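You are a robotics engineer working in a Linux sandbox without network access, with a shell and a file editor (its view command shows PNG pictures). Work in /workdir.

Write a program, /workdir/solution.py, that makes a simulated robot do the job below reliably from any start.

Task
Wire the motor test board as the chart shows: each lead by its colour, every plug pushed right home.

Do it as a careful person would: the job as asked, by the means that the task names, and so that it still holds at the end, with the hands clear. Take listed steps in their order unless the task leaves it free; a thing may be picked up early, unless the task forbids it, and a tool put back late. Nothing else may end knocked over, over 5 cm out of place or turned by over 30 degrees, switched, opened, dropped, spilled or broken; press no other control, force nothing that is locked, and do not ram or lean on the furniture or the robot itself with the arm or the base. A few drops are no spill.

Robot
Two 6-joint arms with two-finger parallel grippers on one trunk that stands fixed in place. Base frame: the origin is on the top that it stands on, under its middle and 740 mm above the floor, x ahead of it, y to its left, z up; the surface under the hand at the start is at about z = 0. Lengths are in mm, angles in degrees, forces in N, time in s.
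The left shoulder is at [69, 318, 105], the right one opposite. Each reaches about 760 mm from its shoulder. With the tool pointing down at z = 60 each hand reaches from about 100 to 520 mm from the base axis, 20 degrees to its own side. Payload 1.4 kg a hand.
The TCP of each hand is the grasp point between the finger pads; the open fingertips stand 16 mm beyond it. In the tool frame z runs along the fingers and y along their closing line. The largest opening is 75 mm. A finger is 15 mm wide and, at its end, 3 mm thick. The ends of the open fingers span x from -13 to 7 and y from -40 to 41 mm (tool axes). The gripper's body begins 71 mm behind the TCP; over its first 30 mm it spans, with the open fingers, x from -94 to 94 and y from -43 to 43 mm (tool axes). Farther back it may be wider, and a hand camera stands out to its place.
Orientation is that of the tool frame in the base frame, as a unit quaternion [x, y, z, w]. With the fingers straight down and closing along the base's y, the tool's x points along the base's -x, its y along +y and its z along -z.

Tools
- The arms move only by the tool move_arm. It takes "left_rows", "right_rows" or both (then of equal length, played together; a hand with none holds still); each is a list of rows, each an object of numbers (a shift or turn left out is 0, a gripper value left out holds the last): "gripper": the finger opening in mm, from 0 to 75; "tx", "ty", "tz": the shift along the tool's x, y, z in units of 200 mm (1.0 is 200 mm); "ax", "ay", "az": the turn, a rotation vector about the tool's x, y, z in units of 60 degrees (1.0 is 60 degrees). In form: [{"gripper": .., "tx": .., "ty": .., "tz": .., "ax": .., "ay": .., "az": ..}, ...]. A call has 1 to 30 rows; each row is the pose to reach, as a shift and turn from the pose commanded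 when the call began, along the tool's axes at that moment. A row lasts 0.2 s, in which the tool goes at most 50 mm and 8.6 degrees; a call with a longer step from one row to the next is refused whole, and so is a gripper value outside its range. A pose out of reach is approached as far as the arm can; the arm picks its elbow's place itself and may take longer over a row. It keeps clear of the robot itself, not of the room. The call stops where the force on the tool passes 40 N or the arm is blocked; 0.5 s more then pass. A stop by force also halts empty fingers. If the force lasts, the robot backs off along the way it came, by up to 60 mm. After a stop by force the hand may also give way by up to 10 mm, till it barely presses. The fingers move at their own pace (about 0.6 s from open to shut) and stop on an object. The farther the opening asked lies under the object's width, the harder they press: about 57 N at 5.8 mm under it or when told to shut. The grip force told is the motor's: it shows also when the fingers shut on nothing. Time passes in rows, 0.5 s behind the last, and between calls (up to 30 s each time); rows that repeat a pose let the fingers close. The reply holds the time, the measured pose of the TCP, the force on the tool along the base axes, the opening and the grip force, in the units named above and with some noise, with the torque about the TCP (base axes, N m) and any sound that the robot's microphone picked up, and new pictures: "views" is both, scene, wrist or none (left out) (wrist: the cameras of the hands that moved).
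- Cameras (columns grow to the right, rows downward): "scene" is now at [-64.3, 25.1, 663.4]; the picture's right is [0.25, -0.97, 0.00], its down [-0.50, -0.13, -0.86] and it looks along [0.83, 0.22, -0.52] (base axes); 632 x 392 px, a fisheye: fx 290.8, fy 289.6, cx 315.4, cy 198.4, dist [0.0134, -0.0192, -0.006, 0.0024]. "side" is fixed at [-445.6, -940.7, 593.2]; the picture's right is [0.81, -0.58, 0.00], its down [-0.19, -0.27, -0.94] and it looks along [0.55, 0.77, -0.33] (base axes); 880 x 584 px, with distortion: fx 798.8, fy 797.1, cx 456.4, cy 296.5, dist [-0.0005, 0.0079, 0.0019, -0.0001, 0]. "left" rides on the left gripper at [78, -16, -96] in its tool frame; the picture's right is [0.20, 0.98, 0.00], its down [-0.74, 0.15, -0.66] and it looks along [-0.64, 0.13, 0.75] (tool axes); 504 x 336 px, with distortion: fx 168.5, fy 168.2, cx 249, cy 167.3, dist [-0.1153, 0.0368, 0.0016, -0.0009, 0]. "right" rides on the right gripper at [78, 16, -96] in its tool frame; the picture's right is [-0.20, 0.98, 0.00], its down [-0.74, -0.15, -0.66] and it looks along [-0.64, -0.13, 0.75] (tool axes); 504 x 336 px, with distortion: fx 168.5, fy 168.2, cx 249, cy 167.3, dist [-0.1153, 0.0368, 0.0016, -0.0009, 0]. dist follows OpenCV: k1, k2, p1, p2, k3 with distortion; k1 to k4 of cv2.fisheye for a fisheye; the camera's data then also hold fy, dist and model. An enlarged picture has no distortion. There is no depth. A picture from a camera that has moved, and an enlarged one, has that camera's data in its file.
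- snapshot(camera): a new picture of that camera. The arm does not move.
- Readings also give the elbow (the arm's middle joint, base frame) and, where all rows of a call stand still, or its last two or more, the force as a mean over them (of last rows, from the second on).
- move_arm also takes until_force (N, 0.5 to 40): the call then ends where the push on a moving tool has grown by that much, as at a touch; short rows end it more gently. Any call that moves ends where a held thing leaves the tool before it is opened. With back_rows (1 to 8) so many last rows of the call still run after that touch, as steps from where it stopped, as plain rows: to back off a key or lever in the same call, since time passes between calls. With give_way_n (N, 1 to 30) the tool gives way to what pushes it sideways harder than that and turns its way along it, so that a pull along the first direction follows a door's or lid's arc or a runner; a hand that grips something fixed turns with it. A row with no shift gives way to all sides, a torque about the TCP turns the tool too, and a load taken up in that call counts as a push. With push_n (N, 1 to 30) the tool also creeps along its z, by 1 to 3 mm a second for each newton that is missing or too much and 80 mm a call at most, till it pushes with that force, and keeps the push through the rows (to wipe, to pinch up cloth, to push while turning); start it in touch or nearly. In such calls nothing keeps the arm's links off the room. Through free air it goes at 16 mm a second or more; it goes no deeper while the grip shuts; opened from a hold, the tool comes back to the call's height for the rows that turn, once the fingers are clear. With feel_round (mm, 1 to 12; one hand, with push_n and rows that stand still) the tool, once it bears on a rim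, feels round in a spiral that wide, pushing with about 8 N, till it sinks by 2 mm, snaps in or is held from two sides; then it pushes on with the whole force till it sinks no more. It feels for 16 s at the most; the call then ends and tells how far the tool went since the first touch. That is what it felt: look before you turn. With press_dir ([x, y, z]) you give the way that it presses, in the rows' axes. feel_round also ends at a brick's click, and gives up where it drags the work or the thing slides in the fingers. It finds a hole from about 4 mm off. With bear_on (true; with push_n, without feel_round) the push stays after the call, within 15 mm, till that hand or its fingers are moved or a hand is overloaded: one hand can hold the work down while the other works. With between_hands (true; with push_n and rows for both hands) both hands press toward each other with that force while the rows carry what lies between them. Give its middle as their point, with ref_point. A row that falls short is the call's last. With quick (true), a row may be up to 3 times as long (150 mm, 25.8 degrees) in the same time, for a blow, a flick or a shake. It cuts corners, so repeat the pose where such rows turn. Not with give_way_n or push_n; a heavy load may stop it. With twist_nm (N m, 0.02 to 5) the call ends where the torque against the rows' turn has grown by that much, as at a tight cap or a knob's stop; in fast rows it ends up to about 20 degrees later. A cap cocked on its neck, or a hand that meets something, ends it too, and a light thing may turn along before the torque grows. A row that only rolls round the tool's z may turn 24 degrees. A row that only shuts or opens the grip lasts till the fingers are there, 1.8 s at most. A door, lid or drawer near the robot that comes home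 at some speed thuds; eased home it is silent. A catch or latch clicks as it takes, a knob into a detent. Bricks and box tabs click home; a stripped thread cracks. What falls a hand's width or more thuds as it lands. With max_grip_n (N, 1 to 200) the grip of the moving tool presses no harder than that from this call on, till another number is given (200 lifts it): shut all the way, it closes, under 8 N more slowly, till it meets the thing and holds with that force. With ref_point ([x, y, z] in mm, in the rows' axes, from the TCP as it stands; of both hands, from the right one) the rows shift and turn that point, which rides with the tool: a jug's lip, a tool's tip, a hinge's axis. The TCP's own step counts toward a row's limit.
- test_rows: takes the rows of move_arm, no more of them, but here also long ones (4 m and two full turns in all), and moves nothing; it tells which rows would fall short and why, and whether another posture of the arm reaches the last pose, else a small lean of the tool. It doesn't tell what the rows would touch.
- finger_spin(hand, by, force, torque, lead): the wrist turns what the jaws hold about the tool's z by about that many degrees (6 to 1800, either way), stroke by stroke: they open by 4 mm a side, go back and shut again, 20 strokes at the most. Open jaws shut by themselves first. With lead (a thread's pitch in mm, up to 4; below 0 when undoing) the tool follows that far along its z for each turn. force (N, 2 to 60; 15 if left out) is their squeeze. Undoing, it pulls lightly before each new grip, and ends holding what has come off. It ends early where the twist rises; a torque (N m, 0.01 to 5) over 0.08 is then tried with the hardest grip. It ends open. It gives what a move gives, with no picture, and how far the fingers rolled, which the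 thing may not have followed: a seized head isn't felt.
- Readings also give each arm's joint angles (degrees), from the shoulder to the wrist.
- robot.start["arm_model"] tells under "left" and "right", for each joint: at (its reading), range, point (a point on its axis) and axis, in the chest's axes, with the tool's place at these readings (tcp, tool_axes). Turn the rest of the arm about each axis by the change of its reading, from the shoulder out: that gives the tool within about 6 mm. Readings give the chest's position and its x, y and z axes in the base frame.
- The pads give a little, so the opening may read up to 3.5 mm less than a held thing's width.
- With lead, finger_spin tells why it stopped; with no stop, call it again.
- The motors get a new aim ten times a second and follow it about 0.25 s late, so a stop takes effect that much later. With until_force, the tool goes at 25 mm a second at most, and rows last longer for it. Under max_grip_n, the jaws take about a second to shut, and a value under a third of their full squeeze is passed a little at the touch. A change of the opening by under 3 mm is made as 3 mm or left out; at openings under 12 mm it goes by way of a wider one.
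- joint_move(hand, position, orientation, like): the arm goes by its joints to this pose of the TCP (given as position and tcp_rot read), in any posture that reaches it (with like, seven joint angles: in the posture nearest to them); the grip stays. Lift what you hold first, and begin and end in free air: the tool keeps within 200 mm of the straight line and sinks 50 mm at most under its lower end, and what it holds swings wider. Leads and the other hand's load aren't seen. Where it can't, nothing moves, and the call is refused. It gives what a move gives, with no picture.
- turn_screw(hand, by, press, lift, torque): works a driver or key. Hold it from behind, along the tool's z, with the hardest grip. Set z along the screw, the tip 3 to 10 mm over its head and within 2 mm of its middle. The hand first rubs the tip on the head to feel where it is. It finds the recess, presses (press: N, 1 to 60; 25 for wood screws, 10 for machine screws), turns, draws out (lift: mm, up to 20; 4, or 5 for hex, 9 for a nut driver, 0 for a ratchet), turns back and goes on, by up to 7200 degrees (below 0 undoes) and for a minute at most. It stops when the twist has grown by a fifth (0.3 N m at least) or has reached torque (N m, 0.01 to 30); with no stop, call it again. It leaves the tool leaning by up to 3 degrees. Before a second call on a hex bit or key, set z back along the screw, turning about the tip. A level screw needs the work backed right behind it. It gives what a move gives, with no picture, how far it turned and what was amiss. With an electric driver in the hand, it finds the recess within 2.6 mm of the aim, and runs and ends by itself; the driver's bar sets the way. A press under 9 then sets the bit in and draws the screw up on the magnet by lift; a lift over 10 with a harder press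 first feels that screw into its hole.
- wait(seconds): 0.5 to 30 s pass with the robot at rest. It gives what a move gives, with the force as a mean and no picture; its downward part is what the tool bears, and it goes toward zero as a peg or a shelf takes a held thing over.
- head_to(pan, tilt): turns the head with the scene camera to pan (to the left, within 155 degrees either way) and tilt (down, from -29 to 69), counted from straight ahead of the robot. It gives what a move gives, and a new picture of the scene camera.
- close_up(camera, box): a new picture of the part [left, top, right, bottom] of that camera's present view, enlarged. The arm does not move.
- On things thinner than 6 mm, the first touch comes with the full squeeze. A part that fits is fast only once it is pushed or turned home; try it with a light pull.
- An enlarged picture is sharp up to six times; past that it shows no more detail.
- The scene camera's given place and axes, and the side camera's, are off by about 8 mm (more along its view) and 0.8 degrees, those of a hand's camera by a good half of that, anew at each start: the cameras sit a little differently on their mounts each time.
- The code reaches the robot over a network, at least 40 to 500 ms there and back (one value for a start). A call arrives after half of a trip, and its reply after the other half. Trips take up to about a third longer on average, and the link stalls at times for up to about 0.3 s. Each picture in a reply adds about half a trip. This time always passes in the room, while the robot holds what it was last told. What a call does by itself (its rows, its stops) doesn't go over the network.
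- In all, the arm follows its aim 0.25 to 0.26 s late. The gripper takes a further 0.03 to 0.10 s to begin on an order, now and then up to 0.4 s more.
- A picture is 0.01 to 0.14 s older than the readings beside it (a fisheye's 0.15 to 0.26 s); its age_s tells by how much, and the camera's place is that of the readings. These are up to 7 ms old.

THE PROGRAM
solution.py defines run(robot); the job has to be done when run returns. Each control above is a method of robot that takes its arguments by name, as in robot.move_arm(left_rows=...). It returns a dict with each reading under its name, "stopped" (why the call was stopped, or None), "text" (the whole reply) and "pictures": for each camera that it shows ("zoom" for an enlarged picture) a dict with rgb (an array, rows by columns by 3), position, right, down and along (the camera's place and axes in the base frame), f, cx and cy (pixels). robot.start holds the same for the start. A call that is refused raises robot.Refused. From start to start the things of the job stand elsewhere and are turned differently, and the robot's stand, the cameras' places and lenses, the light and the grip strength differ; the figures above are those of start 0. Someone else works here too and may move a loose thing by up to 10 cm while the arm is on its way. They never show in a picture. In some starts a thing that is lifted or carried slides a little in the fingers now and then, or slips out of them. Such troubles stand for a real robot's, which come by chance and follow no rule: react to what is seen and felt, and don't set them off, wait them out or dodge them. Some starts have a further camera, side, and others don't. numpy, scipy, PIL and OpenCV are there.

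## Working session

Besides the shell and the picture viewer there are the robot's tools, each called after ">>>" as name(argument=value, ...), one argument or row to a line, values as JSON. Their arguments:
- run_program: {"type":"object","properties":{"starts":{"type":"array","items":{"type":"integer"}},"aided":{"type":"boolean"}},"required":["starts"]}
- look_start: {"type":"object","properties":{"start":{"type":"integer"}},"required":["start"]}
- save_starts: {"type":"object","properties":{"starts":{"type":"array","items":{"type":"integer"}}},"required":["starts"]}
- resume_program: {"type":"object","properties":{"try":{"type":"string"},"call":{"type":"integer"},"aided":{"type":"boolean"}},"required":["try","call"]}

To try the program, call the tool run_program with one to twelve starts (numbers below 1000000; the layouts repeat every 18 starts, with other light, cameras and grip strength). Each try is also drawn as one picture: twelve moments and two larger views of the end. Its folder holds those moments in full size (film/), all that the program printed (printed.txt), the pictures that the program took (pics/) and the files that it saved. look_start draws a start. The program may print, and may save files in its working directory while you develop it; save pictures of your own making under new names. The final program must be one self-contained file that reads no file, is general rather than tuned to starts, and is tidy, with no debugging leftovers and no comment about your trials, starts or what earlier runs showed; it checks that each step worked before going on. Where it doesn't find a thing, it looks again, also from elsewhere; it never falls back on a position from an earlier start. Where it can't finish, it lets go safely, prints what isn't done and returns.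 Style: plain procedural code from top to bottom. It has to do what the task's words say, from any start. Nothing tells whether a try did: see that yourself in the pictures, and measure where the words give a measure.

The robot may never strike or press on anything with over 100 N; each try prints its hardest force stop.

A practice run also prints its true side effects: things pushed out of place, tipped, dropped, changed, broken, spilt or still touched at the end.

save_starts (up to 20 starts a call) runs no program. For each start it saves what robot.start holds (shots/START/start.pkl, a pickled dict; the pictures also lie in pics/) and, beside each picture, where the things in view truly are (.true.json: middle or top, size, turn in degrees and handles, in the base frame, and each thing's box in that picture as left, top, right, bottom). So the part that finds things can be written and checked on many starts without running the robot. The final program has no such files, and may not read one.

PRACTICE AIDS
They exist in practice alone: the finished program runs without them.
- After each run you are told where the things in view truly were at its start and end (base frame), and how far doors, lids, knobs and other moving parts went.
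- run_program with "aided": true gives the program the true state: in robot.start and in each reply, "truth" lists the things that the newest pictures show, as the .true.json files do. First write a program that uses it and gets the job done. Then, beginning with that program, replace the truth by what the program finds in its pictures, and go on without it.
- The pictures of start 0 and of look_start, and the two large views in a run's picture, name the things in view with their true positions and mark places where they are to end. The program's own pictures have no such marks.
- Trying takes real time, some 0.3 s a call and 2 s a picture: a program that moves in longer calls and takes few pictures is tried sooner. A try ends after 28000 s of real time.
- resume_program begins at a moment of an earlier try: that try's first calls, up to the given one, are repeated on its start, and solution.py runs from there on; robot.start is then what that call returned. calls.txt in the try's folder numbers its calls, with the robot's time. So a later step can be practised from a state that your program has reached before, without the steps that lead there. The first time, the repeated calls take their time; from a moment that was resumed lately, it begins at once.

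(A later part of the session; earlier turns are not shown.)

```bash
cd /workdir && cat build.sh && cat src/p1_head.py src/p2_arm.py
```

```text
#!/bin/sh
cd /workdir
if [ -n "$1" ]; then cat src/p*.py dbg.py "$@" > solution.py; else cat src/p*.py > solution.py; fi
python3 -m py_compile solution.py && (python3 -m pyflakes solution.py 2>/dev/null | grep -v redefin | head; true)
"""Wire the motor test board as its chart shows.

The robot finds the board, reads the chart and calibrates its arms and cameras
on the sockets. Then, plug by plug, it picks the plug off the table, swings it
upright between the fingers against the side of a block, aims the pin with the
hand's camera and pushes until the plug snaps home.

Lengths are in mm and angles in degrees. A pose is (position, rotation matrix).
A plug is (middle, unit vector toward its pin). All state lives in the dict `job`.
"""
import contextlib
import itertools
import re

import cv2
import numpy as np
from scipy import ndimage
from scipy.optimize import least_squares
from scipy.spatial.transform import Rotation

# The board, in its own frame: origin under POWER, x toward the motors.
SOCKETS = {
    "A": (116, 114), "B": (116, 38), "C": (116, -38), "D": (116, -114),
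    "1": (42, 78), "2": (42, 28), "3": (42, -28), "4": (42, -78), "POWER": (0, 0),
    "BATTERY": (-72, 90), "FUSE IN": (-72, -40), "FUSE OUT": (-72, -108),
}
PATTERN = np.array(list(SOCKETS.values()), float)
TOP = 30.0
# Boxes are (x from, x to, y from, y to, height).
PLATE = (-123, 177, -180, 180, 12)
BLOCKS = [(-25, 59, -104, 104, TOP), (-104, -56, 60, 140, TOP), (-104, -56, -138, -14, TOP)]
MOTORS = [box for y in (114, 38, -38, -114)
          for box in ((90, 166, y - 28, y + 28, TOP), (135, 165, y - 22, y + 20, 50))]
DRIVER_GREEN = np.array([0.83, 1.0, 0.79])
TABLE_WARMTH = 0.26  # log(red / blue) of the table's wood
# The chart draws the board to scale; these are its sheet's corners in that drawing.
SHEET = np.array([[213, 210], [213, -210], [-126, -210], [-126, 210]], float)

# A plug's outline: distance from its middle toward the pin, and radius there.
PLUG_ALONG = np.array([-22.5, -13.5, -13.4, -11.0, 13.5, 13.6, 22.5])
PLUG_RADIUS = np.array([2.5, 3.5, 4.5, 5.9, 5.9, 2.75, 2.75])
PIN_END, SHOULDER, HEEL, BODY_RADIUS, PIN_RADIUS = 22.5, 13.5, -11.0, 5.9, 2.75
SWING_ARM = PIN_END - PIN_RADIUS - HEEL
HANG_OUT, HANG_DOWN = 55.0, 215.0  # where a lead's other end hangs from the hand that holds one plug
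CARRY_HEIGHT = 330.0
SLACK_LEAD = 195.0  # up to this distance between its plugs, a lead does not pull
HUES = {"red": 2, "yellow": 47, "green": 135, "blue": 222}
# How far a plug's hue may be off, and the saturations from which it begins to count and counts fully.
TINTS = {"red": (16, 0.4, 0.57), "yellow": (17, 0.56, 0.67), "green": (35, 0.3, 0.47), "blue": (25, 0.38, 0.55)}

# The arms.
HANDS = ("left", "right")
ARM_BASE = {"left": np.array([60.0, 300, 105]), "right": np.array([60.0, -300, 105])}
MIRROR = {"left": -1, "right": 1}
SHOULDER_OUT, UPPER_ARM, FOREARM, WRIST, ELBOW_BEND = 20.0, 264.0, 252.25, 74.0, 13.76
WRIST_TO_TCP = np.array([44.0, 0, 166.3])
JOINT_MIN = np.array([-148.0, -88, 37, -88, 2, -118])
JOINT_MAX = np.array([173.0, 118, 175, 88, 178, 118])
JOINT_STEP = np.array([5.0, 5, 6, 7, 7, 7])
STIFFNESS = np.radians([80, 80, 80, 12, 12, 12])  # N m per degree
FRICTION = np.array([0.25, 0.65, 0.7, 0.6, 0.5, 0.35])  # degrees that a joint trails its command
SAG = np.array([0, 0.07, 0.07, 0.5, 1.0, 0])  # degrees per N m that the readings miss
LINK_MASS = np.array([1.47, 0.98, 0.47, 0.4, 0.7])
NEAREST = 205.0  # a raised hand keeps this far from its arm's base
STANCES = ((50, 215), (-35, 380), (10, 400))  # where a hand waits: degrees to its own side, and reach
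UP = np.array([0.0, 0, 1])
PAD = np.array([-1.5, 0, 10])  # where the fingers press on a plug's heel, in the tool's frame
LIGHT_GRIP = 1.5  # N; lets a plug swing between the pads
HELD_ANGLE = 20.0  # held at this angle to the fingers, a plug points about straight away from the wrist


class Trouble(Exception):
    """A step did not work; the text says how."""


# ---------------------------------------------------------------- geometry

def unit(v):
    v = np.asarray(v, float)
    return v / np.maximum(np.linalg.norm(v, axis=-1, keepdims=True), 1e-9)


def length(v):
    return np.linalg.norm(v, axis=-1)


def turn(vector):
    """Rotation matrix of a rotation vector in degrees."""
    return cv2.Rodrigues(np.radians(np.asarray(vector, float)))[0]


def turn_between(first, second):
    """Rotation vector, in the first frame's axes, that takes it to the second."""
    return np.degrees(cv2.Rodrigues(first.T @ second)[0].ravel())


def heading(v):
    return np.degrees(np.arctan2(v[1], v[0]))


def direction(azimuth, elevation=0.0):
    a, e = np.broadcast_arrays(np.radians(azimuth), np.radians(elevation))
    return np.stack([np.cos(a) * np.cos(e), np.sin(a) * np.cos(e), np.sin(e)], -1)


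def wrap(angle):
    return (angle + 180) % 360 - 180


def at_height(points, z):
    xy = np.asarray(points, float)[..., :2]
    return np.concatenate([xy, np.full_like(xy[..., :1], z)], -1)


def circle(count):
    return direction(np.arange(count) * 360 / count)[:, :2]


def ramp(value, zero, one):
    return np.clip((value - zero) / (one - zero), 0, 1)


def tool_rotation(azimuth, tilt):
    """Fingers down, swung by tilt toward azimuth; the camera is on the opposite side."""
    return turn([0, 0, azimuth]) @ turn([0, 180 - tilt, 0])


def from_board(board, points):
    return np.asarray(points, float) @ turn([0, 0, board[2]]).T + at_height(board, 0)


def to_board(board, points):
    return (np.asarray(points, float) - at_height(board, 0)) @ turn([0, 0, board[2]])


def socket_place(board, name):
    return from_board(board, at_height(SOCKETS[name], TOP))


# ---------------------------------------------------------------- arm model

def chain(hand, joints):
    """Each joint's axis and a point on it, and the tool's pose."""
    mirror = MIRROR[hand]
    swing = turn([0, 0, mirror * joints[0]])
    pitches = np.cumsum(joints[1:4]) - [0, ELBOW_BEND, 0]
    points = [ARM_BASE[hand], ARM_BASE[hand] + SHOULDER_OUT * swing[:, 0]]
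    for link, pitch in zip((UPPER_ARM, FOREARM, WRIST), np.radians(pitches)):
        points.append(points[-1] + link * (np.sin(pitch) * swing[:, 0] + np.cos(pitch) * UP))
    wrist = swing @ turn([0, pitches[2], 0])
    tool = wrist @ turn([mirror * (joints[4] - 90), 0, 0]) @ turn([0, 0, mirror * joints[5]])
    axes = [mirror * UP, *[swing[:, 1]] * 3, mirror * wrist[:, 0], mirror * tool[:, 2]]
    return np.array(axes), np.array(points + points[-1:]), (points[-1] + tool @ WRIST_TO_TCP, tool)


def pose_of(hand, joints):
    return chain(hand, joints)[2]


def joints_of(hand, pose):
    """Inverse of pose_of; beyond the arm's reach the elbow comes out straight."""
    mirror = MIRROR[hand]
    wrist = pose[0] - pose[1] @ WRIST_TO_TCP - ARM_BASE[hand]
    tool = turn([0, 0, -heading(wrist)]) @ pose[1]
    pitch = np.arctan2(tool[0, 2], tool[2, 2]) % (2 * np.pi)
    out = np.hypot(wrist[0], wrist[1]) - SHOULDER_OUT - WRIST * np.sin(pitch)
    rise = wrist[2] - WRIST * np.cos(pitch)
    cosine = (out ** 2 + rise ** 2 - UPPER_ARM ** 2 - FOREARM ** 2) / (2 * UPPER_ARM * FOREARM)
    elbow = np.arccos(min(1.0, max(-1.0, cosine)))
    shoulder = np.arctan2(out, rise) - np.arctan2(FOREARM * np.sin(elbow), UPPER_ARM + FOREARM * np.cos(elbow))
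    joints = [mirror * np.arctan2(wrist[1], wrist[0]), shoulder, elbow, pitch - shoulder - elbow,
              mirror * np.arctan2(-tool[1, 2], np.hypot(tool[1, 0], tool[1, 1])),
              mirror * np.arctan2(tool[1, 0], tool[1, 1])]
    return np.degrees(joints) + [0, 0, ELBOW_BEND, -ELBOW_BEND, 90, 0]


def levers(hand, joints, point):
    """How far a point that rides with the tool moves per radian of each joint (6 by 3)."""
    axes, pivots, _ = chain(hand, joints)
    return np.cross(axes, point - pivots)


def droop(hand, joints):
    """How far the arm's weight bends each joint beyond its reading."""
    axes, pivots, (_, tool) = chain(hand, joints)
    centres = np.vstack([(pivots[1:5] + pivots[2:6]) / 2, pivots[5] + tool @ [10, 0, 80]])
    moments = np.array([LINK_MASS[max(j - 1, 0):] @ (centres[max(j - 1, 0):] - pivots[j]) for j in range(6)])
    return SAG * 9.81e-3 * (axes[:, 1] * moments[:, 0] - axes[:, 0] * moments[:, 1])


def read_pose(job, hand):
    reply = job["reply"]
    return np.array(reply[hand + "_position"], float), Rotation.from_quat(reply[hand + "_tcp_rot"]).as_matrix()


def read_joints(job, hand):
    return joints_of(hand, read_pose(job, hand))


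def true_pose(job, hand, joints=None):
    """Where the tool really is when the motors stand at these angles (default: now)."""
    joints = read_joints(job, hand) if joints is None else joints
    position, rotation = pose_of(hand, joints + job["offset"][hand] + droop(hand, joints))
    return position + job["shift"][hand], rotation


def motor_angles(job, hand, pose):
    joints = joints_of(hand, (pose[0] - job["shift"][hand], pose[1]))
    return joints - job["offset"][hand] - droop(hand, joints)


def reach_of(hand, place):
    return length((place - ARM_BASE[hand])[:2])


def other_hand(hand):
    return HANDS[hand == "left"]


def slack(job, hand, pose):
    """Degrees left to the nearest joint limit at a pose; below 0 it is out of reach."""
    joints = joints_of(hand, (pose[0] - job["shift"][hand], pose[1]))
    motors = joints - job["offset"][hand]
    return min((motors - JOINT_MIN).min(), (JOINT_MAX - motors).min(), joints[2] - JOINT_MIN[2])


# ---------------------------------------------------------------- moving

def call(job, control, **arguments):
    try:
        reply = getattr(job["robot"], control)(**arguments)
    except job["robot"].Refused as refusal:
        raise Trouble(f"{control} was refused: {refusal}") from None
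    if "left_position" in reply:
        job["reply"] = reply
    for line in reply["text"].splitlines():
        if line.startswith("heard"):
            job["sounds"] += re.findall("snap|pop", line)
    return reply


def anchor(job, hand):
    """Command the arm by its joints to stay where it is; afterwards the command is known exactly."""
    joints = job["command"][hand] = read_joints(job, hand)
    position, rotation = pose_of(hand, joints)
    with contextlib.suppress(Trouble):
        call(job, "joint_move", hand=hand, position=position.tolist(),
             orientation=Rotation.from_matrix(rotation).as_quat().tolist(), like=np.insert(joints, 2, 0).tolist())


def settle(job, hand):
    """Let the arm come to rest in free air and see that it stands where it was told to."""
    call(job, "wait", seconds=0.5)
    if (np.abs(job["command"][hand] - read_joints(job, hand)) > 1.5 * FRICTION + 0.5).any():
        anchor(job, hand)


def drive(job, hand, aims, step=40.0, grip=None, **options):
    """Command a list of motor angles in turn, in rows of at most step mm."""
    path = [job["command"][hand]]
    for aim in aims:
        aim = np.clip(aim, JOINT_MIN - [0, 0, 5, 0, 0, 0], JOINT_MAX)
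        for count in itertools.count(1):
            between = np.linspace(path[-1], aim, count + 1)
            poses = [pose_of(hand, joints) for joints in between]
            if all(length(b[0] - a[0]) <= step and length(turn_between(a[1], b[1])) <= 8.3
                   for a, b in zip(poses, poses[1:])):
                break
        path += list(between[1:])
    for first in range(1, len(path), 30):
        origin, axes = pose_of(hand, path[first - 1])
        rows = []
        for joints in path[first:first + 30]:
            position, rotation = pose_of(hand, joints)
            values = np.r_[(position - origin) @ axes / 200, turn_between(axes, rotation) / 60]
            rows.append(dict(zip(("tx", "ty", "tz", "ax", "ay", "az"), values.tolist())))
            job["command"][hand] = joints
        if grip is not None:
            rows[0]["gripper"] = float(grip)
        reply = call(job, "move_arm", **{hand + "_rows": rows}, **options)
        if reply["stopped"]:
            anchor(job, hand)
            raise Trouble(reply["stopped"])


def move(job, hand, poses, **options):
    """Take the real tool through poses, leading each joint by what its friction holds back."""
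    last, aims = read_joints(job, hand), []
    for pose in poses:
        joints = motor_angles(job, hand, pose)
        aims.append(joints + FRICTION * np.clip((joints - last) / 0.15, -1, 1))
        last = joints
    drive(job, hand, aims, **options)
    if np.abs(job["command"][hand] - read_joints(job, hand)).max() > 12:
        anchor(job, hand)
        raise Trouble("the arm does not follow")


def line(start, end, step=25.0):
    """Poses along the straight way from one pose (left out) to another."""
    spin = turn_between(start[1], end[1])
    count = int(max(length(end[0] - start[0]) / step, length(spin) / 7)) + 1
    return [(start[0] + part * (end[0] - start[0]), start[1] @ turn(part * spin))
            for part in np.arange(1, count + 1) / count]


def slide(job, hand, pose, step=25.0, **options):
    move(job, hand, line(true_pose(job, hand), pose, step), **options)


def press_on(job, hand, pose):
    """Step toward a pose against a resistance, keeping up the load that each joint bears already."""
    joints, aim = read_joints(job, hand), motor_angles(job, hand, pose)
    lead = job["command"][hand] - joints
    load = lead - np.clip(lead, -FRICTION, FRICTION)
    drive(job, hand, [aim + load + FRICTION * np.clip((aim - joints) / 0.15, -1, 1)], step=12)


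def tool_point(pose, point):
    return pose[0] + pose[1] @ point


def pushing(hand, joints, point, force):
    """The command that makes a point of the tool push with a force while the motors stand at these angles."""
    return joints + levers(hand, joints, tool_point(pose_of(hand, joints), point)) @ force / 1000 / STIFFNESS


def come_down(job, hand, point, target, tolerance, beyond):
    """Aim a point of the tool at a target with the wrist, then lower it there from the shoulder."""
    for tries_left in range(7, -1, -1):
        joints, command = read_joints(job, hand), job["command"][hand].copy()
        arms = np.radians(levers(hand, joints, tool_point(pose_of(hand, joints), point))[[1, 3, 4]])
        change = np.linalg.solve(arms.T, target - tool_point(true_pose(job, hand), point))
        misses = np.abs(change[1:]) * length(arms[1:])
        if misses.max() < tolerance or not tries_left:
            break
        for joint, angle, miss in zip((3, 4), change[1:], misses):
            if miss >= tolerance:
                lead = max(FRICTION[joint], np.sign(angle) * (command[joint] - joints[joint]))
                command[joint] = joints[joint] + np.clip(angle + np.sign(angle) * lead, -5, 5)
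        drive(job, hand, [command])
    command[1] = joints[1] + change[0] + FRICTION[1] + min(beyond / length(arms[0]), beyond / 5)
    drive(job, hand, [command], step=8)


def relax(job, hand):
    drive(job, hand, [read_joints(job, hand)])


def set_grip(job, hand, opening, force=200):
    drive(job, hand, [job["command"][hand]], grip=opening, max_grip_n=force)


def opening(job, hand):
    return job["reply"][hand + "_opening"]
```

```bash
cd /workdir && cat src/p5_job.py
```

```text
# ---------------------------------------------------------------- picking

def grasp_pose(job, plug, tilt, roll=0, twist=0, along=HEEL):
    """The tool's pose with its pads on a loose plug and its tips as low as the plug's underside."""
    azimuth = heading(plug[1]) + 180 + twist
    rotation = turn(roll * direction(azimuth)) @ tool_rotation(azimuth, tilt)
    grip = plug[0] + along * plug[1]
    corners = grip + (list(itertools.product((-3, 5), (-4, 4), (16,))) - PAD) @ rotation.T
    floor = np.clip(ground(job, corners).max(), grip[2] - BODY_RADIUS, grip[2] - 3)
    return grip - rotation @ PAD + (floor - corners[:, 2].min()) * UP, rotation


def as_held(pose, plug):
    """A plug in the tool's frame, once the fingers have shut on it at a pose."""
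    way = unit(plug[1] @ pose[1] * [1, 0, 1])
    return (plug[0] + HEEL * plug[1] - pose[0]) @ pose[1] * [1, 0, 1] - HEEL * way, way


def backed_off(pose, distance):
    return pose[0] + distance * unit(UP - pose[1][:, 2]), pose[1]


def can_stand(job, hand, pose, gap):
    """Whether the tool can come down to a pose."""
    above = backed_off(pose, 45)
    # A tool that leans to one side lands on its lower finger and sinks as it shuts.
    landed = (pose[0] + (gap / 2 - 2) * abs(pose[1][2, 1]) * UP, pose[1])
    return (slack(job, hand, pose) > 3 and slack(job, hand, above) > 1
            and clear(job, hand, landed, gap, 10) and clear(job, hand, above, gap + 12, 10))


def grasp_choices(job, hand, plug):
    """(cost, pose, room between the fingers) of the grasps within reach.

    From a cost of 200 on, a grasp is only good for moving the plug.
    """
    lying = hinge(plug)[2] < ground(job, hinge(plug)) + 11
    for tilt, roll, twist in itertools.product(range(-25, 46, 7), (0, 9, -9, 18, -18, 28, -28), range(0, 360, 15)):
        first = grasp_pose(job, plug, tilt, roll, twist)
        skew = np.degrees(np.arcsin(min(abs(plug[1] @ first[1][:, 1]), 1)))
        if skew > 46 or slack(job, hand, first) < 2:
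            continue
        awkward = roll ** 2 / (3 if lying else 12) + 1.5 * skew
        awkward += sum(150 if length(turn_between(first[1], rotation)) < 20 else 80
                       for place, rotation in job["failed grasps"] if length(plug[0] - place) < 8)
        held = as_held(first, plug)
        costs = [(200 + abs(tilt) + abs(along) + 3 * max(HEEL - along, 0),
                  grasp_pose(job, plug, tilt, roll, twist, along)) for along in (-7, 4, 12, -18, -27)]
        if 10 < held_angle(held) < 100 and skew < 31 and swings_safely(held):
            costs.append((0.8 * abs(tilt + 11) + 0.4 * (held_angle(held) - 80), first))
        for (cost, pose), (gap, risk) in itertools.product(costs, ((28, 0), (22, 20), (16, 100), (9, 250))):
            yield awkward + cost + risk, pose, gap


def plan_grasp(job, hand, plug, like=None):
    """The best of a hand's grasp choices that has room; rather one that is like a given pose."""
    def rank(choice):
        return choice[0] + (length(turn_between(like[1], choice[1][1])) if like else 0)

    for cost, pose, gap in sorted(grasp_choices(job, hand, plug), key=rank):
        if can_stand(job, hand, pose, gap):
            return cost, pose, gap
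    return np.inf, None, None


def holds_plug(job, hand):
    return 7.5 < opening(job, hand) < 12


def holds_lead(job, hand):
    return 1.5 < opening(job, hand) < 12


def pick(job, hand, colour, plug):
    """Take up a loose plug; returns the plug in the tool's frame."""
    _, pose, gap = plan_grasp(job, hand, plug)
    for _ in range(4):
        if pose is None:
            raise Trouble("the plug is out of reach")
        planned = pose
        found = look_closely(job, hand, colour, backed_off(pose, 45), plug[0], 55)
        if not found:
            job["mistaken"].append(plug[0])
            raise Trouble("the plug is not where it seemed to be")
        plug, _ = min(found, key=lambda other: length(other[0][0] - plug[0]) - 150 * other[1])
        _, pose, gap = plan_grasp(job, hand, plug, planned)
        if pose and length(pose[0] - planned[0]) < 20 and length(turn_between(pose[1], planned[1])) < 22:
            break
    else:
        raise Trouble("the plug does not show clearly")
    # Beside another plug the fingers open so little that one of them wedges in between.
    crowded = sum(length(other[0] - tool_point(pose, PAD)) < 26 for other, _ in found) > 1
    slide(job, hand, (pose[0] + 22 * UP, pose[1]), 15, grip=16 if crowded else np.clip(gap - 2, 18, 24))
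    come_down(job, hand, PAD, tool_point(pose, PAD), 1.3, 4)
    # A finger that has landed on something may get past it with the jaws nearly shut.
    if tool_point(true_pose(job, hand), PAD)[2] > tool_point(pose, PAD)[2] + 1.6 and not crowded:
        relax(job, hand)
        set_grip(job, hand, 14)
        come_down(job, hand, PAD, tool_point(pose, PAD), 2.5, 4)
    set_grip(job, hand, 0)
    if not holds_lead(job, hand):
        job["failed grasps"].append((plug[0], pose[1]))
        raise Trouble("the fingers did not close on the plug alone")
    job["held"] = as_held(true_pose(job, hand), plug)
    position, rotation = backed_off(pose, 45)
    for name in filled_sockets(job, colour):
        job["tether"] = socket_place(job["board"], name) + 45 * UP
        position = position + 0.08 * at_height(job["tether"] - position, 0)
    slide(job, hand, (position, rotation), 15)
    return job["held"]


def let_go(job, hand):
    """Open the fingers a little and draw them off."""
    relax(job, hand)
    set_grip(job, hand, 26)
    job["tether"] = None
    slide(job, hand, backed_off(true_pose(job, hand), 55), 15)


# ---------------------------------------------------------------- standing a plug up

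def held_angle(held):
    return np.degrees(np.arctan2(held[1][0], held[1][2]))


def hinge(held):
    """The point that a held plug turns about between the pads."""
    return held[0] + HEEL * held[1]


def held_at(point, angle):
    way = turn([0, angle, 0]) @ UP
    return point - HEEL * way, way


def look_at_held(job, hand, held):
    """An enlarged picture of the held plug's front end, as a view in the tool's frame."""
    pose = true_pose(job, hand)
    return in_frame(look_from_hand(job, hand, ball(tool_point(pose, held[0] + SHOULDER * held[1]), 20)), pose)


def held_image(view, colour, held):
    """The three colours of a close picture of a held plug, and its tint."""
    light, body = cv2.GaussianBlur(np.log(view["rgb"] + 15), (0, 0), 1.2), tint(view, colour, held[0])[..., 0]
    if colour == "black":  # a pin in the shade is as neutral as the body, but not as dark
        body *= ramp(light[..., 1] - np.percentile(light[..., 1], 2), 0.65, 0.35)
    return np.dstack([light, body])


def front_score(view, image, middles, ways):
    """How well the edges and the tint in an image fit the shoulders and pins of plugs."""
    rays = unit(middles + SHOULDER * ways - view["place"])
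    sides = unit(np.cross(ways, rays))[:, None]
    forward = np.cross(rays[:, None], sides)
    away = (ways * rays).sum(-1)[:, None, None]
    squash = np.abs(away) + 0.02
    # A probe lies on a circle round the plug: (along the plug, radius, angle from straight ahead).
    probes = [(SHOULDER - 0.1, BODY_RADIUS - 0.1, angle) for angle in (12, 34, 46, 58)]
    probes += [(11, BODY_RADIUS, 90), (19.5, PIN_RADIUS, 90), (20.7, PIN_RADIUS, 90)]
    probes += [(PIN_END, 1.75, angle) for angle in (5, 18, 32, 45)]
    along, radius, angle = np.array([(a, r, side * b) for a, r, b in probes for side in (-1, 1)]).T[..., None]
    sine, cosine = np.sin(np.radians(angle)), np.cos(np.radians(angle))
    points = middles[:, None] + along * ways[:, None] + radius * (sine * sides + squash * cosine * forward)
    # A pin that points toward the camera hides the middle of the shoulder and shows its own foot.
    points[:, :2] += np.minimum(away, 0) * 8.2 * forward
    normals = 0.2 * unit(squash * sine * sides + cosine * forward)
    steps = sample(image, to_pixel(view, points - normals)) - sample(image, to_pixel(view, points + normals))
    edges = length(steps[..., :3])
    inside, outside = (sample(image, to_pixel(view, (points + out * normals)[:, :10]))[..., 3] for out in (-3, 3))
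    return (edges / (edges + 0.4)).mean(1) + (inside - outside) @ np.r_[0.05, 0.05, [0.015] * 8]


def fit_held(views, colour, held, slide_spread, angle_spread):
    """The held plug as the pictures show it, given what was expected and how surely; and how clear it is."""
    images = [held_image(view, colour, held) for view in views]

    def plugs(changes):
        along, across, aside, angle = changes.T[..., None]
        ways = direction(0, 90 - held_angle(held) - angle[:, 0])
        return hinge(held) + (along - HEEL) * ways + across * np.cross([0, 1, 0], ways) + aside * [0, 1, 0], ways

    def score(changes):
        middles, ways = plugs(changes)
        fits = np.mean([front_score(view, image, middles, ways) for view, image in zip(views, images)], 0)
        off_the_pads = np.maximum(hinge((middles, ways)) - [5, 2, 14], 0).sum(1)
        return fits - 0.02 * off_the_pads - 0.015 * np.log1p((changes / [slide_spread, 1, 1, angle_spread]) ** 2).sum(1)

    angles = np.arange(-9, 112, 3) - held_angle(held)
    grid = np.array(list(itertools.product(np.arange(-16, 16, 0.35), (0,), np.arange(-3, 4) * 0.55, angles)))
    fits = [best_of(score, start, [0.3, 0.5, 0.2, 1.2], 6, 120) for start in grid[score(grid).argsort()[-8:]]]
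    best, clearness = max(fits, key=lambda fit: fit[1])
    middles, ways = plugs(best[None])
    return (middles[0], ways[0]), clearness


def swing_pose(held, wall, part):
    """The tool's pose when part (0 to 1) of the swing against a wall is done."""
    spot, normal = wall
    first_tilt = max(HELD_ANGLE, held_angle(held) - 55)
    rotation = tool_rotation(heading(normal), first_tilt + min(part, 1) * (HELD_ANGLE - first_tilt))
    lean = (held_angle(held) - first_tilt) * (1 - part)
    heel = spot + PIN_RADIUS * normal + SWING_ARM * direction(heading(normal), 90 - lean) - lean / 25 * UP
    return heel - rotation @ hinge(held), rotation


def swing(job, hand, held, wall, beyond):
    """Hold the plug lightly and draw its pin against a wall until the plug stands upright."""
    def out(pose):
        return (tool_point(pose, hinge(held)) - wall[0]) @ wall[1] - PIN_RADIUS

    position, rotation = swing_pose(held, wall, 0)
    start = (position + 6.5 * wall[1], rotation)
    travel(job, hand, (start[0] + 18 * UP, rotation))
    come_down(job, hand, PAD, tool_point(start, PAD), 1.8, 0)
    set_grip(job, hand, 0, LIGHT_GRIP)
    parts = np.linspace(1, 0, 21)
    outs = [out(swing_pose(held, wall, part)) for part in parts]
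    for _ in range(12):
        left = out(true_pose(job, hand))
        if left < 2.5 - beyond:
            break
        position, rotation = pose = swing_pose(held, wall, min(np.interp(left, outs, parts) + 0.08, 1))
        press_on(job, hand, (position + (max(left - 7, -2 - beyond) - out(pose)) * wall[1], rotation))
    set_grip(job, hand, 0)
    slide(job, hand, (true_pose(job, hand)[0] + 6 * wall[1] + 24 * UP, rotation), 12)


def firmly_held(job, hand, held):
    x, _, z = hinge(held)
    return holds_plug(job, hand) and -12 < x < 4.5 and -1 < z < 14.5 and 2 < held_angle(held) < 106


def swings_safely(held):
    """Whether a plug's hinge keeps clear of the pads' edges, above all of the sloping one that it creeps toward."""
    x, _, z = hinge(held)
    return z < 13 and z - x < 15.5


def see_held(job, hand, colour, expected):
    """The held plug and the views that show it; in doubt, the hand shows it against other backgrounds too."""
    views = []
    for looks_left in range(2, -1, -1):
        views.append(look_at_held(job, hand, expected))
        held, clearness = fit_held(views, colour, expected, 3, 8)
        if not looks_left or clearness > 0.5 and (len(views) > 1 or length(pin_end(held) - pin_end(expected)) < 7):
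            break
        position, rotation = true_pose(job, hand)
        travel(job, hand, true_pose(job, hand, raised(job, hand, (position, rotation), position[2] + 22)))
    job["held"] = held
    if clearness < 0.27 or not firmly_held(job, hand, held):
        raise Trouble("the plug has slipped in the fingers")
    return held, views


def find_wall(job, hand, held, sockets):
    """A spot on a block's side, near the sockets, where a hand can swing its plug: (spot, normal)."""
    walls = []
    for x0, x1, y0, y1, _ in BLOCKS:
        walls += [((x, y), azimuth) for x, azimuth in ((x0, 180), (x1, 0)) for y in np.arange(y0 + 14, y1 - 13, 12)]
        walls += [((x, y), azimuth) for y, azimuth in ((y0, -90), (y1, 90)) for x in np.arange(x0 + 14, x1 - 13, 10)]
    middle = np.mean([SOCKETS[name] for name in sockets], 0)
    for place, azimuth in sorted(walls, key=lambda wall: length(wall[0] - middle)):
        wall = (from_board(job["board"], at_height(place, TOP - 9)), direction(azimuth + job["board"][2]))
        if ground(job, wall[0] + 28 * wall[1]) < TOP and all(
                can_stand(job, hand, swing_pose(held, wall, part), 24) for part in (0, 0.5, 1)):
            return wall
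    return None


def stand_up(job, hand, held, colour):
    """Bring the held plug in line with the fingers; returns it and the views that show it so."""
    target, expected = empty_sockets(job, colour)[0], held
    sockets = [target, *filled_sockets(job, colour)]
    wall = find_wall(job, hand, held, sockets)
    rotation = swing_pose(held, wall, 0)[1]
    # A low way in leaves the lead's loose end where it was laid.
    travel(job, hand, (at_height(wall[0], TOP + 16) - rotation @ pin_end(held), rotation), 105 * (len(sockets) == 1))
    track_board(job)
    for swings in range(4):
        held, views = see_held(job, hand, colour, expected)
        if held_angle(held) < HELD_ANGLE + 12 + 3 * swings and way_in(job, hand, held, target) is not None:
            return held, views
        wall = find_wall(job, hand, held, sockets)
        if wall is None or swings == 3 or held_angle(held) < HELD_ANGLE + 4 or not swings_safely(held):
            break
        swing(job, hand, held, wall, 2.5 * swings)
        expected = held_at(hinge(held), HELD_ANGLE + 4)
    raise Trouble("the plug cannot be stood up")


# ---------------------------------------------------------------- plugging in

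def pin_end(plug):
    return plug[0] + PIN_END * plug[1]


def upright_pose(held, azimuth, place):
    """The tool's pose that holds the plug upright with the end of its pin at a place."""
    rotation = tool_rotation(azimuth, held_angle(held))
    return place - rotation @ pin_end(held), rotation


def way_in(job, hand, held, name):
    """An azimuth at which a hand can push its plug into a socket, or None."""
    socket = socket_place(job["board"], name)
    outward = np.clip(heading(socket - ARM_BASE[hand]), -60, 60)
    job = dict(job, seated=set(job["seated"]) - {name})
    for azimuth in outward + np.array([0, 20, -20, 40, -40, 60, -60, 80, -80]):
        if can_stand(job, hand, upright_pose(held, azimuth, socket - 9 * UP), 26):
            return azimuth
    return None


def takers(job, name):
    """The hands that can push a plug into a socket, rather those that have reach to spare."""
    for angles in ((12, 28), (18, 28), (25,)):
        hands = [hand for hand in HANDS
                 if all(way_in(job, hand, held_at(PAD, angle), name) is not None for angle in angles)]
        if hands:
            break
    return sorted(hands, key=lambda hand: reach_of(hand, socket_place(job["board"], name)))


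def sunk(job, hand, held):
    """How far the pin's end is below the sockets' tops."""
    return TOP - tool_point(true_pose(job, hand), pin_end(held))[2]


def touch_and_look(job, hand, held, colour, views, socket, azimuth, side):
    """Rest the pin beside a socket; returns the held plug and the socket's place as they show there."""
    for offset in (10.5 * side, -10.5 * side):
        beside = socket + 2 * direction(azimuth) + offset * direction(azimuth + 90)
        travel(job, hand, upright_pose(held, azimuth, beside + 12 * UP))
        come_down(job, hand, pin_end(held), beside, 2, 7)
        close = look_at_held(job, hand, held)
        plug, _ = fit_held([close, *views], colour, held, 2, 3)
        pose = true_pose(job, hand)
        ray = unit(pin_end(plug) - close["place"])
        depth_error = sunk(job, hand, plug) / (pose[1] @ ray)[2]
        if abs(depth_error) < 10 and firmly_held(job, hand, plug):
            seen, clearness = socket_near(out_of_frame(close, pose), socket)
            return (plug[0] + depth_error * ray, plug[1]), seen if clearness > 0.3 else socket
    raise Trouble("the pin does not come to rest beside its socket")


def plausible(job, colour, found):
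    """Those finds that are within their lead's reach and have not turned out to be something else."""
    tethers = [socket_place(job["board"], name) for name in filled_sockets(job, colour)]
    return [(plug, quality) for plug, quality in found
            if all(length(plug[0] - other) > 12 for other in job["mistaken"])
            and all(length(plug[0] - tether) < 280 for tether in tethers)]


def push_home(job, hand, held, azimuth, place):
    """Push down on a pin that rests at a place, and once more after it snaps in; returns whether it is home."""
    job["sounds"].clear()
    home = motor_angles(job, hand, upright_pose(held, azimuth, place - 9 * UP))
    with contextlib.suppress(Trouble):
        for force in (8, 17, 22, 26, 29):
            snapped = bool(job["sounds"])
            drive(job, hand, [pushing(hand, home, pin_end(held), -force * UP)], step=10)
            if snapped and force > 20 or sunk(job, hand, held) < 3:
                break
    drive(job, hand, [pushing(hand, home, pin_end(held), -3 * UP)], step=15)
    relax(job, hand)
    return job["sounds"][-1:] == ["snap"] and sunk(job, hand, held) > 6


def plug_in(job, hand, held, colour, views, name):
    """Set the pin on a socket, and around it if it does not drop in there, and push the plug home."""
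    azimuth = way_in(job, hand, held, name)
    around = level_grid((-4, -4), (4.1, 4.1), 0.5, 0).reshape(-1, 3)
    for side in (1, -1, 1):
        plug, socket = touch_and_look(job, hand, held, colour, views, socket_place(job["board"], name), azimuth,
                                      side * (np.sign(azimuth) or 1))
        chances = np.exp(-length(around) ** 2 / 5)
        for _ in range(4):
            aim = socket + around[((length(around[:, None] - around) < 1.6) @ chances).argmax()]
            slide(job, hand, upright_pose(plug, azimuth, aim + 7 * UP), 12)
            come_down(job, hand, pin_end(plug), aim, 0.7, 8)
            landed = at_height(tool_point(true_pose(job, hand), pin_end(plug)), TOP)
            if sunk(job, hand, plug) > 0.5 and push_home(job, hand, plug, azimuth, landed):
                return
            chances *= ramp(length(socket + around - landed), 0.5, 2) + 0.1
    raise Trouble(f"the plug does not go into socket {name}")


def pull_out(job, hand, name):
    """Take a plug out of its socket again; returns the plug in the tool's frame."""
    socket, azimuth = socket_place(job["board"], name), way_in(job, hand, held_at(PAD, 25), name)
    if azimuth is None:
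        raise Trouble(f"socket {name} is out of reach")
    held = job["held"] = held_at(PAD - [2, 0, 5], 25)
    position, rotation = pose = upright_pose(held, azimuth, socket - 8.5 * UP)
    travel(job, hand, (position + 14 * UP - 28 * direction(azimuth), rotation), grip=30)
    slide(job, hand, (position + 8 * UP, rotation), 10)
    come_down(job, hand, PAD, tool_point(pose, PAD), 1.3, 0)
    set_grip(job, hand, 0)
    if not holds_plug(job, hand):
        raise Trouble(f"the fingers did not close on the plug in socket {name}")
    job["sounds"].clear()
    joints = read_joints(job, hand)
    for force in (7, 11, 14, 17, 20, 24):
        drive(job, hand, [pushing(hand, joints, pin_end(held), force * UP)], step=10)
        if "pop" in job["sounds"] or sunk(job, hand, held) < -8:
            del job["seated"][name]
            slide(job, hand, (position + 40 * UP, rotation), 15)
            return held
    let_go(job, hand)
    raise Trouble(f"the plug does not come out of socket {name}")


# ---------------------------------------------------------------- laying plugs down

def flat_room(job, plug, step=1):
    """How much empty ground, level within a step, lies all round a plug, up to 50 mm."""
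    radii = np.arange(5, 55, 5)
    points = plug[0] + radii[:, None, None] * at_height(circle(16), 0)
    level = np.abs(ground(job, points) + BODY_RADIUS - plug[0][2]) < step
    return 5 * np.cumprod((level & (room_around(job, points + 30 * UP) > 14)).all(1)).sum()


def lying_at(job, place, azimuth):
    return at_height(place, ground(job, place) + BODY_RADIUS), direction(azimuth)


def handiness(job, hand, plug):
    """A quick guess at the cost of a hand's grasp on a plug that comes to lie about like this."""
    for tilt in (-25, -15, -5, 5):
        poses = [backed_off(grasp_pose(job, plug, tilt, 0, twist), 45) for twist in (-12, 12)]
        if all(slack(job, hand, pose) > 4 for pose in poses) and clear(job, hand, grasp_pose(job, plug, tilt), 22, 25):
            return tilt + 25
    return 200


def spots_near(job, name):
    """Ways for a plug to lie while the other end of its lead is in a socket."""
    socket = socket_place(job["board"], name)
    spots = [lying_at(job, socket + distance * direction(azimuth), azimuth)
             for distance in (165, 150, 180, 135, 195) for azimuth in range(0, 360, 8)]
    return [spot for spot in spots if spot[0][2] < TOP and flat_room(job, spot) >= 20]


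def hanging_pose(job, hand, place, height):
    """A pose of the tool at that height from which the lead's other plug hangs over a place."""
    outward = at_height(place - ARM_BASE[hand], 0)
    reach = max(length(outward) - HANG_OUT, NEAREST)
    rotation = tool_rotation(heading(outward), 30 + 28 * ramp(reach, 390, 540))
    return true_pose(job, hand, raised(job, hand, (at_height(ARM_BASE[hand], 0) + reach * unit(outward), rotation), height))


def trail(job, hand, socket, next_hands, earlier):
    """The direction from a socket in which a lead's loose plug is easy to take, wherever it comes to rest."""
    def cost(azimuth):
        spots = [lying_at(job, socket + distance * direction(azimuth), azimuth) for distance in (120, 150, 180, 215)]
        cramped = reach_of(hand, spots[-1][0]) < NEAREST + 15
        awkward = min(sum(handiness(job, each, spot) for spot in spots[:3]) for each in next_hands or HANDS)
        roomy = sum((spot[0][2] < TOP) * np.sqrt(flat_room(job, spot, 13)) for spot in spots)
        tried = sum(length(spots[1][0] - place) < 50 for place in earlier)
        doubled_back = max(-direction(azimuth) @ unit(at_height(socket - ARM_BASE[hand], 0)), 0)
        return 300 * cramped + awkward - 20 * roomy + 250 * tried + 200 * doubled_back

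    return direction(min(range(0, 360, 6), key=cost))


def lay_other_plug(job, hand, colour, sockets):
    """Lift the whole lead, set its hanging plug down and trail it toward the first socket."""
    socket = socket_place(job["board"], sockets[0])
    way = trail(job, hand, socket, takers(job, sockets[1]), job["trails"].setdefault(colour, []))
    job["trails"][colour].append(socket + 150 * way)
    job["last seen"][colour] = [socket + 150 * way]
    travel(job, hand, hanging_pose(job, hand, socket + 225 * way, CARRY_HEIGHT), CARRY_HEIGHT, HANG_DOWN)
    if not holds_plug(job, hand):
        raise Trouble("the plug has slipped out of the fingers")
    move(job, hand, [hanging_pose(job, hand, socket + distance * way, HANG_DOWN - down)
                     for distance, down in ((225, -50), (225, 0), (195, 35), (155, 75), (110, 110))], step=22)


def put_down(job, hand, held, colour, taker):
    """Lay the held plug down where the taker can get a good grasp on it."""
    tethers = filled_sockets(job, colour)
    places = [(x, y, 0) for x in range(-100, 101, 50) for y in (-250, 250, -320, 320)] + [(-190, 0, 0)]
    spots = spots_near(job, tethers[0]) if tethers else [
        lying_at(job, place, azimuth) for place in from_board(job["board"], places) for azimuth in range(0, 360, 30)]
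    forward, here = np.sign(held[1][0]), true_pose(job, hand)[0]
    tilt = np.clip(held_angle(held) - 90 * forward, -25, 35)
    for spot in sorted(spots, key=lambda spot: (handiness(job, taker, spot) - 2 * flat_room(job, spot)
                                                + 0.05 * length(spot[0] - here))):
        for lean in (0, 12, -12, 24):
            position, rotation = grasp_pose(job, spot, tilt + lean, 0, 90 - 90 * forward)
            lowest = tool_point((position, rotation), pin_end(held))[2]
            pose = (position + max(3, spot[0][2] - lowest) * UP, rotation)
            if can_stand(job, hand, pose, 26):
                travel(job, hand, pose)
                let_go(job, hand)
                job["last seen"][colour] = [spot[0]]
                return
    raise Trouble("there is nowhere to put the plug down")
```

```bash
cd /workdir && cat src/p9_run.py
```

```text
# ---------------------------------------------------------------- the job

def empty_sockets(job, colour):
    """The sockets that a lead has yet to go into, the outer one first."""
    return sorted(set(job["wiring"][colour]) - set(job["seated"]), key=lambda name: -length(SOCKETS[name]))


def filled_sockets(job, colour):
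    return [name for name in job["wiring"][colour] if name in job["seated"]]


def look_for(job, colour, place, size):
    """The loose plugs of a colour that the head sees round a place, each with how clear it is."""
    place = at_height(place, 0)
    found = plausible(job, colour, find_plugs(job, look_from_head(job, place, size), colour, place, size + 30))
    if size <= 150:
        return found
    closer = []
    for (middle, _), _ in found[:3]:
        if all(quality < 0.65 for _, quality in closer):
            closer += look_for(job, colour, middle, 150)
    return closer


def locate(job, colour):
    """The loose plugs of a colour; the head looks where they last were, then all over, round the arms."""
    x, y, _ = job["board"]
    tethers = [socket_place(job["board"], name) for name in filled_sockets(job, colour)]
    wide = tethers or [(450, y + 440), (220, y + 450), (480, y - 420), (x, y), (200, y - 420)]
    looks = [(place, 150, stance) for place in job["last seen"].get(colour, []) for stance in STANCES]
    looks += [(place, 330, stance) for stance in STANCES[:3 - len(tethers)] for place in wide]
    found, done = [], []
    for place, size, stance in looks:
        if any(place is other for other in done):
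            continue
        hand = "left" if place[1] > 0 else "right"
        park(job, other_hand(hand))
        park(job, hand, stance)
        found = distinct_plugs(found + look_for(job, colour, place, size), 0)
        if size <= 150 and in_sight(job, {"place": job["eye"]}, ball(at_height(place, 0), 50)).all():
            done.append(place)
        elif size <= 150 and stance != STANCES[-1] and all(length(plug[0] - place) > 50 for plug, _ in found):
            continue
        enough = 0.52 if size <= 150 else 0 if place is wide[-1] else 0.65
        if any(quality > enough for _, quality in found):
            job["last seen"][colour] = [found[0][0][0]]
            return [plug for plug, quality in found[:2 - len(tethers)] if quality > 0.65 * found[0][1]]
    job["mistaken"].clear()
    return []


def search_by_hand(job, colour):
    """The loose plugs of a colour that a hand's camera shows from above where they last were."""
    for place in job["last seen"].get(colour, []):
        place = at_height(place, 20)
        hand = min(HANDS, key=lambda each: reach_of(each, place))

        def outlook(pose):
            shown = in_picture(hand_camera(job, hand, pose), place + at_height(110 * circle(8), 0), 20).sum()
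            return 20 * clear(job, hand, pose, 40, 25) + shown - length(pose[0] - place) / 60

        azimuths = heading(place - ARM_BASE[hand]) + np.array([0, 40, -40, 80, -80])
        poses = [true_pose(job, hand, raised(job, hand, (place - back * direction(azimuth), tool_rotation(azimuth, 0)), 175))
                 for azimuth in azimuths for back in (30, 70, 110, 150)]
        park(job, other_hand(hand))
        found = plausible(job, colour, look_closely(job, hand, colour, max(poses, key=outlook), place, 170))
        if found and found[0][1] > 0.42:
            return [plug for plug, quality in found[:2] if quality > 0.8 * found[0][1]]
    return []


def take_plug(job, colour, stuck):
    """Get a plug of a lead into a hand: a loose one or, to lay the lead afresh, the one that is plugged in."""
    hands, filled = takers(job, empty_sockets(job, colour)[0]), filled_sockets(job, colour)
    choices = []
    for search in () if filled and stuck else (search_by_hand, locate) if job["tries"] == 3 else (locate, search_by_hand):
        choices = [(plan_grasp(job, hand, plug)[0], hand, plug) for plug in search(job, colour) for hand in HANDS]
        choices = [choice for choice in choices if choice[0] < (430 if filled else np.inf)]
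        if choices:
            break
    if choices:
        _, hand, plug = min(choices, key=lambda choice: choice[0] + 200 * (choice[1] not in hands))
    elif filled and takers(job, filled[0]):
        hand = takers(job, filled[0])[0]
    else:
        raise Trouble("no loose plug is in sight and within reach")
    park(job, other_hand(hand))
    job["busy"] = hand
    return hand, pick(job, hand, colour, plug) if choices else pull_out(job, hand, filled[0])


def next_plug(job, colour, stuck):
    """Put a plug into the first of its lead's empty sockets, or else move it to where that can be done."""
    hand, held = take_plug(job, colour, stuck)
    sockets = empty_sockets(job, colour)
    hands = takers(job, sockets[0]) or [hand]
    if not (hand in hands and firmly_held(job, hand, held) and find_wall(job, hand, held, sockets)):
        put_down(job, hand, held, colour, hand if hand in hands else hands[0])
        return
    if len(sockets) == 2:
        lay_other_plug(job, hand, colour, sockets)
    held, views = stand_up(job, hand, held, colour)
    plug_in(job, hand, held, colour, views, sockets[0])
    job["seated"][sockets[0]] = colour
    job["tries"] = 0
    let_go(job, hand)


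def free_hand(job, colour):
    """After a mishap, put down whatever the busy hand holds and draw it off."""
    hand = job["busy"]
    job["last seen"][colour] = [true_pose(job, hand)[0], *job["last seen"].get(colour, [])[:1]]
    with contextlib.suppress(Trouble):
        if holds_lead(job, hand):
            set_grip(job, hand, 0)
            put_down(job, hand, job["held"], colour, hand)
            return
    with contextlib.suppress(Trouble):
        let_go(job, hand)


def wire(job, colour):
    """Plug in both ends of a lead, trying again after each mishap."""
    job["tries"] = 0
    for _ in range(14):
        try:
            if not empty_sockets(job, colour):
                return
            inspect(job)
            job["tries"] += 1
            next_plug(job, colour, job["tries"] % 5 == 0)
        except Trouble as trouble:
            print(f"{colour} lead: {trouble}")
            free_hand(job, colour)


def new_job(robot):
    job = {"robot": robot, "reply": robot.start, "whole": robot.start["pictures"], "sounds": [],
           "seated": {}, "last seen": {}, "trails": {}, "mistaken": [], "failed grasps": [],
           "busy": "left", "held": held_at(PAD, HELD_ANGLE), "tether": None,
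           "wiring": {}, "chart": None, "walls": [], "heaps": np.zeros((200, 400))}
    job["eye"] = as_view(job["whole"]["scene"])["place"]
    job["command"] = {hand: read_joints(job, hand) for hand in HANDS}
    job["camera"] = {hand: in_frame(as_view(job["whole"][hand]), read_pose(job, hand)) for hand in HANDS}
    return job


def prepare(job):
    """Find the board, read the chart and calibrate; returns whether all that worked."""
    cameras = ("scene",) + HANDS
    job.update(offset=dict.fromkeys(HANDS, np.zeros(6)), shift=dict.fromkeys(HANDS, np.zeros(3)),
               mount=dict.fromkeys(cameras, np.zeros(6)), balance={camera: np.ones(3) for camera in cameras})
    try:
        find_board(job)
        for hand in HANDS:
            park(job, hand)
            anchor(job, hand)
        survey(job)
        calibrate(job)
        survey(job)
        remember_board(job)
    except Trouble as trouble:
        print(f"Getting ready: {trouble}")
        return False
    return True


def lead_order(job):
    """Far sockets before near ones, and inner before outer."""
    first = {colour: SOCKETS[names[0]] for colour, names in job["wiring"].items()}
    return sorted(first, key=lambda colour: (-first[colour][0], abs(first[colour][1])))


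def run(robot):
    job = new_job(robot)
    if not any(prepare(job) for _ in range(3)):
        print("Not done: no lead is plugged in.")
        return
    for _ in range(3):
        for colour in lead_order(job):
            wire(job, colour)
        with contextlib.suppress(Trouble):
            inspect(job)
        missing = [f"{colour} into {name}" for colour in job["wiring"] for name in empty_sockets(job, colour)]
        if not missing:
            print("The board is wired as the chart shows.")
            return
    print("Not done: " + ", ".join(missing) + ".")
```

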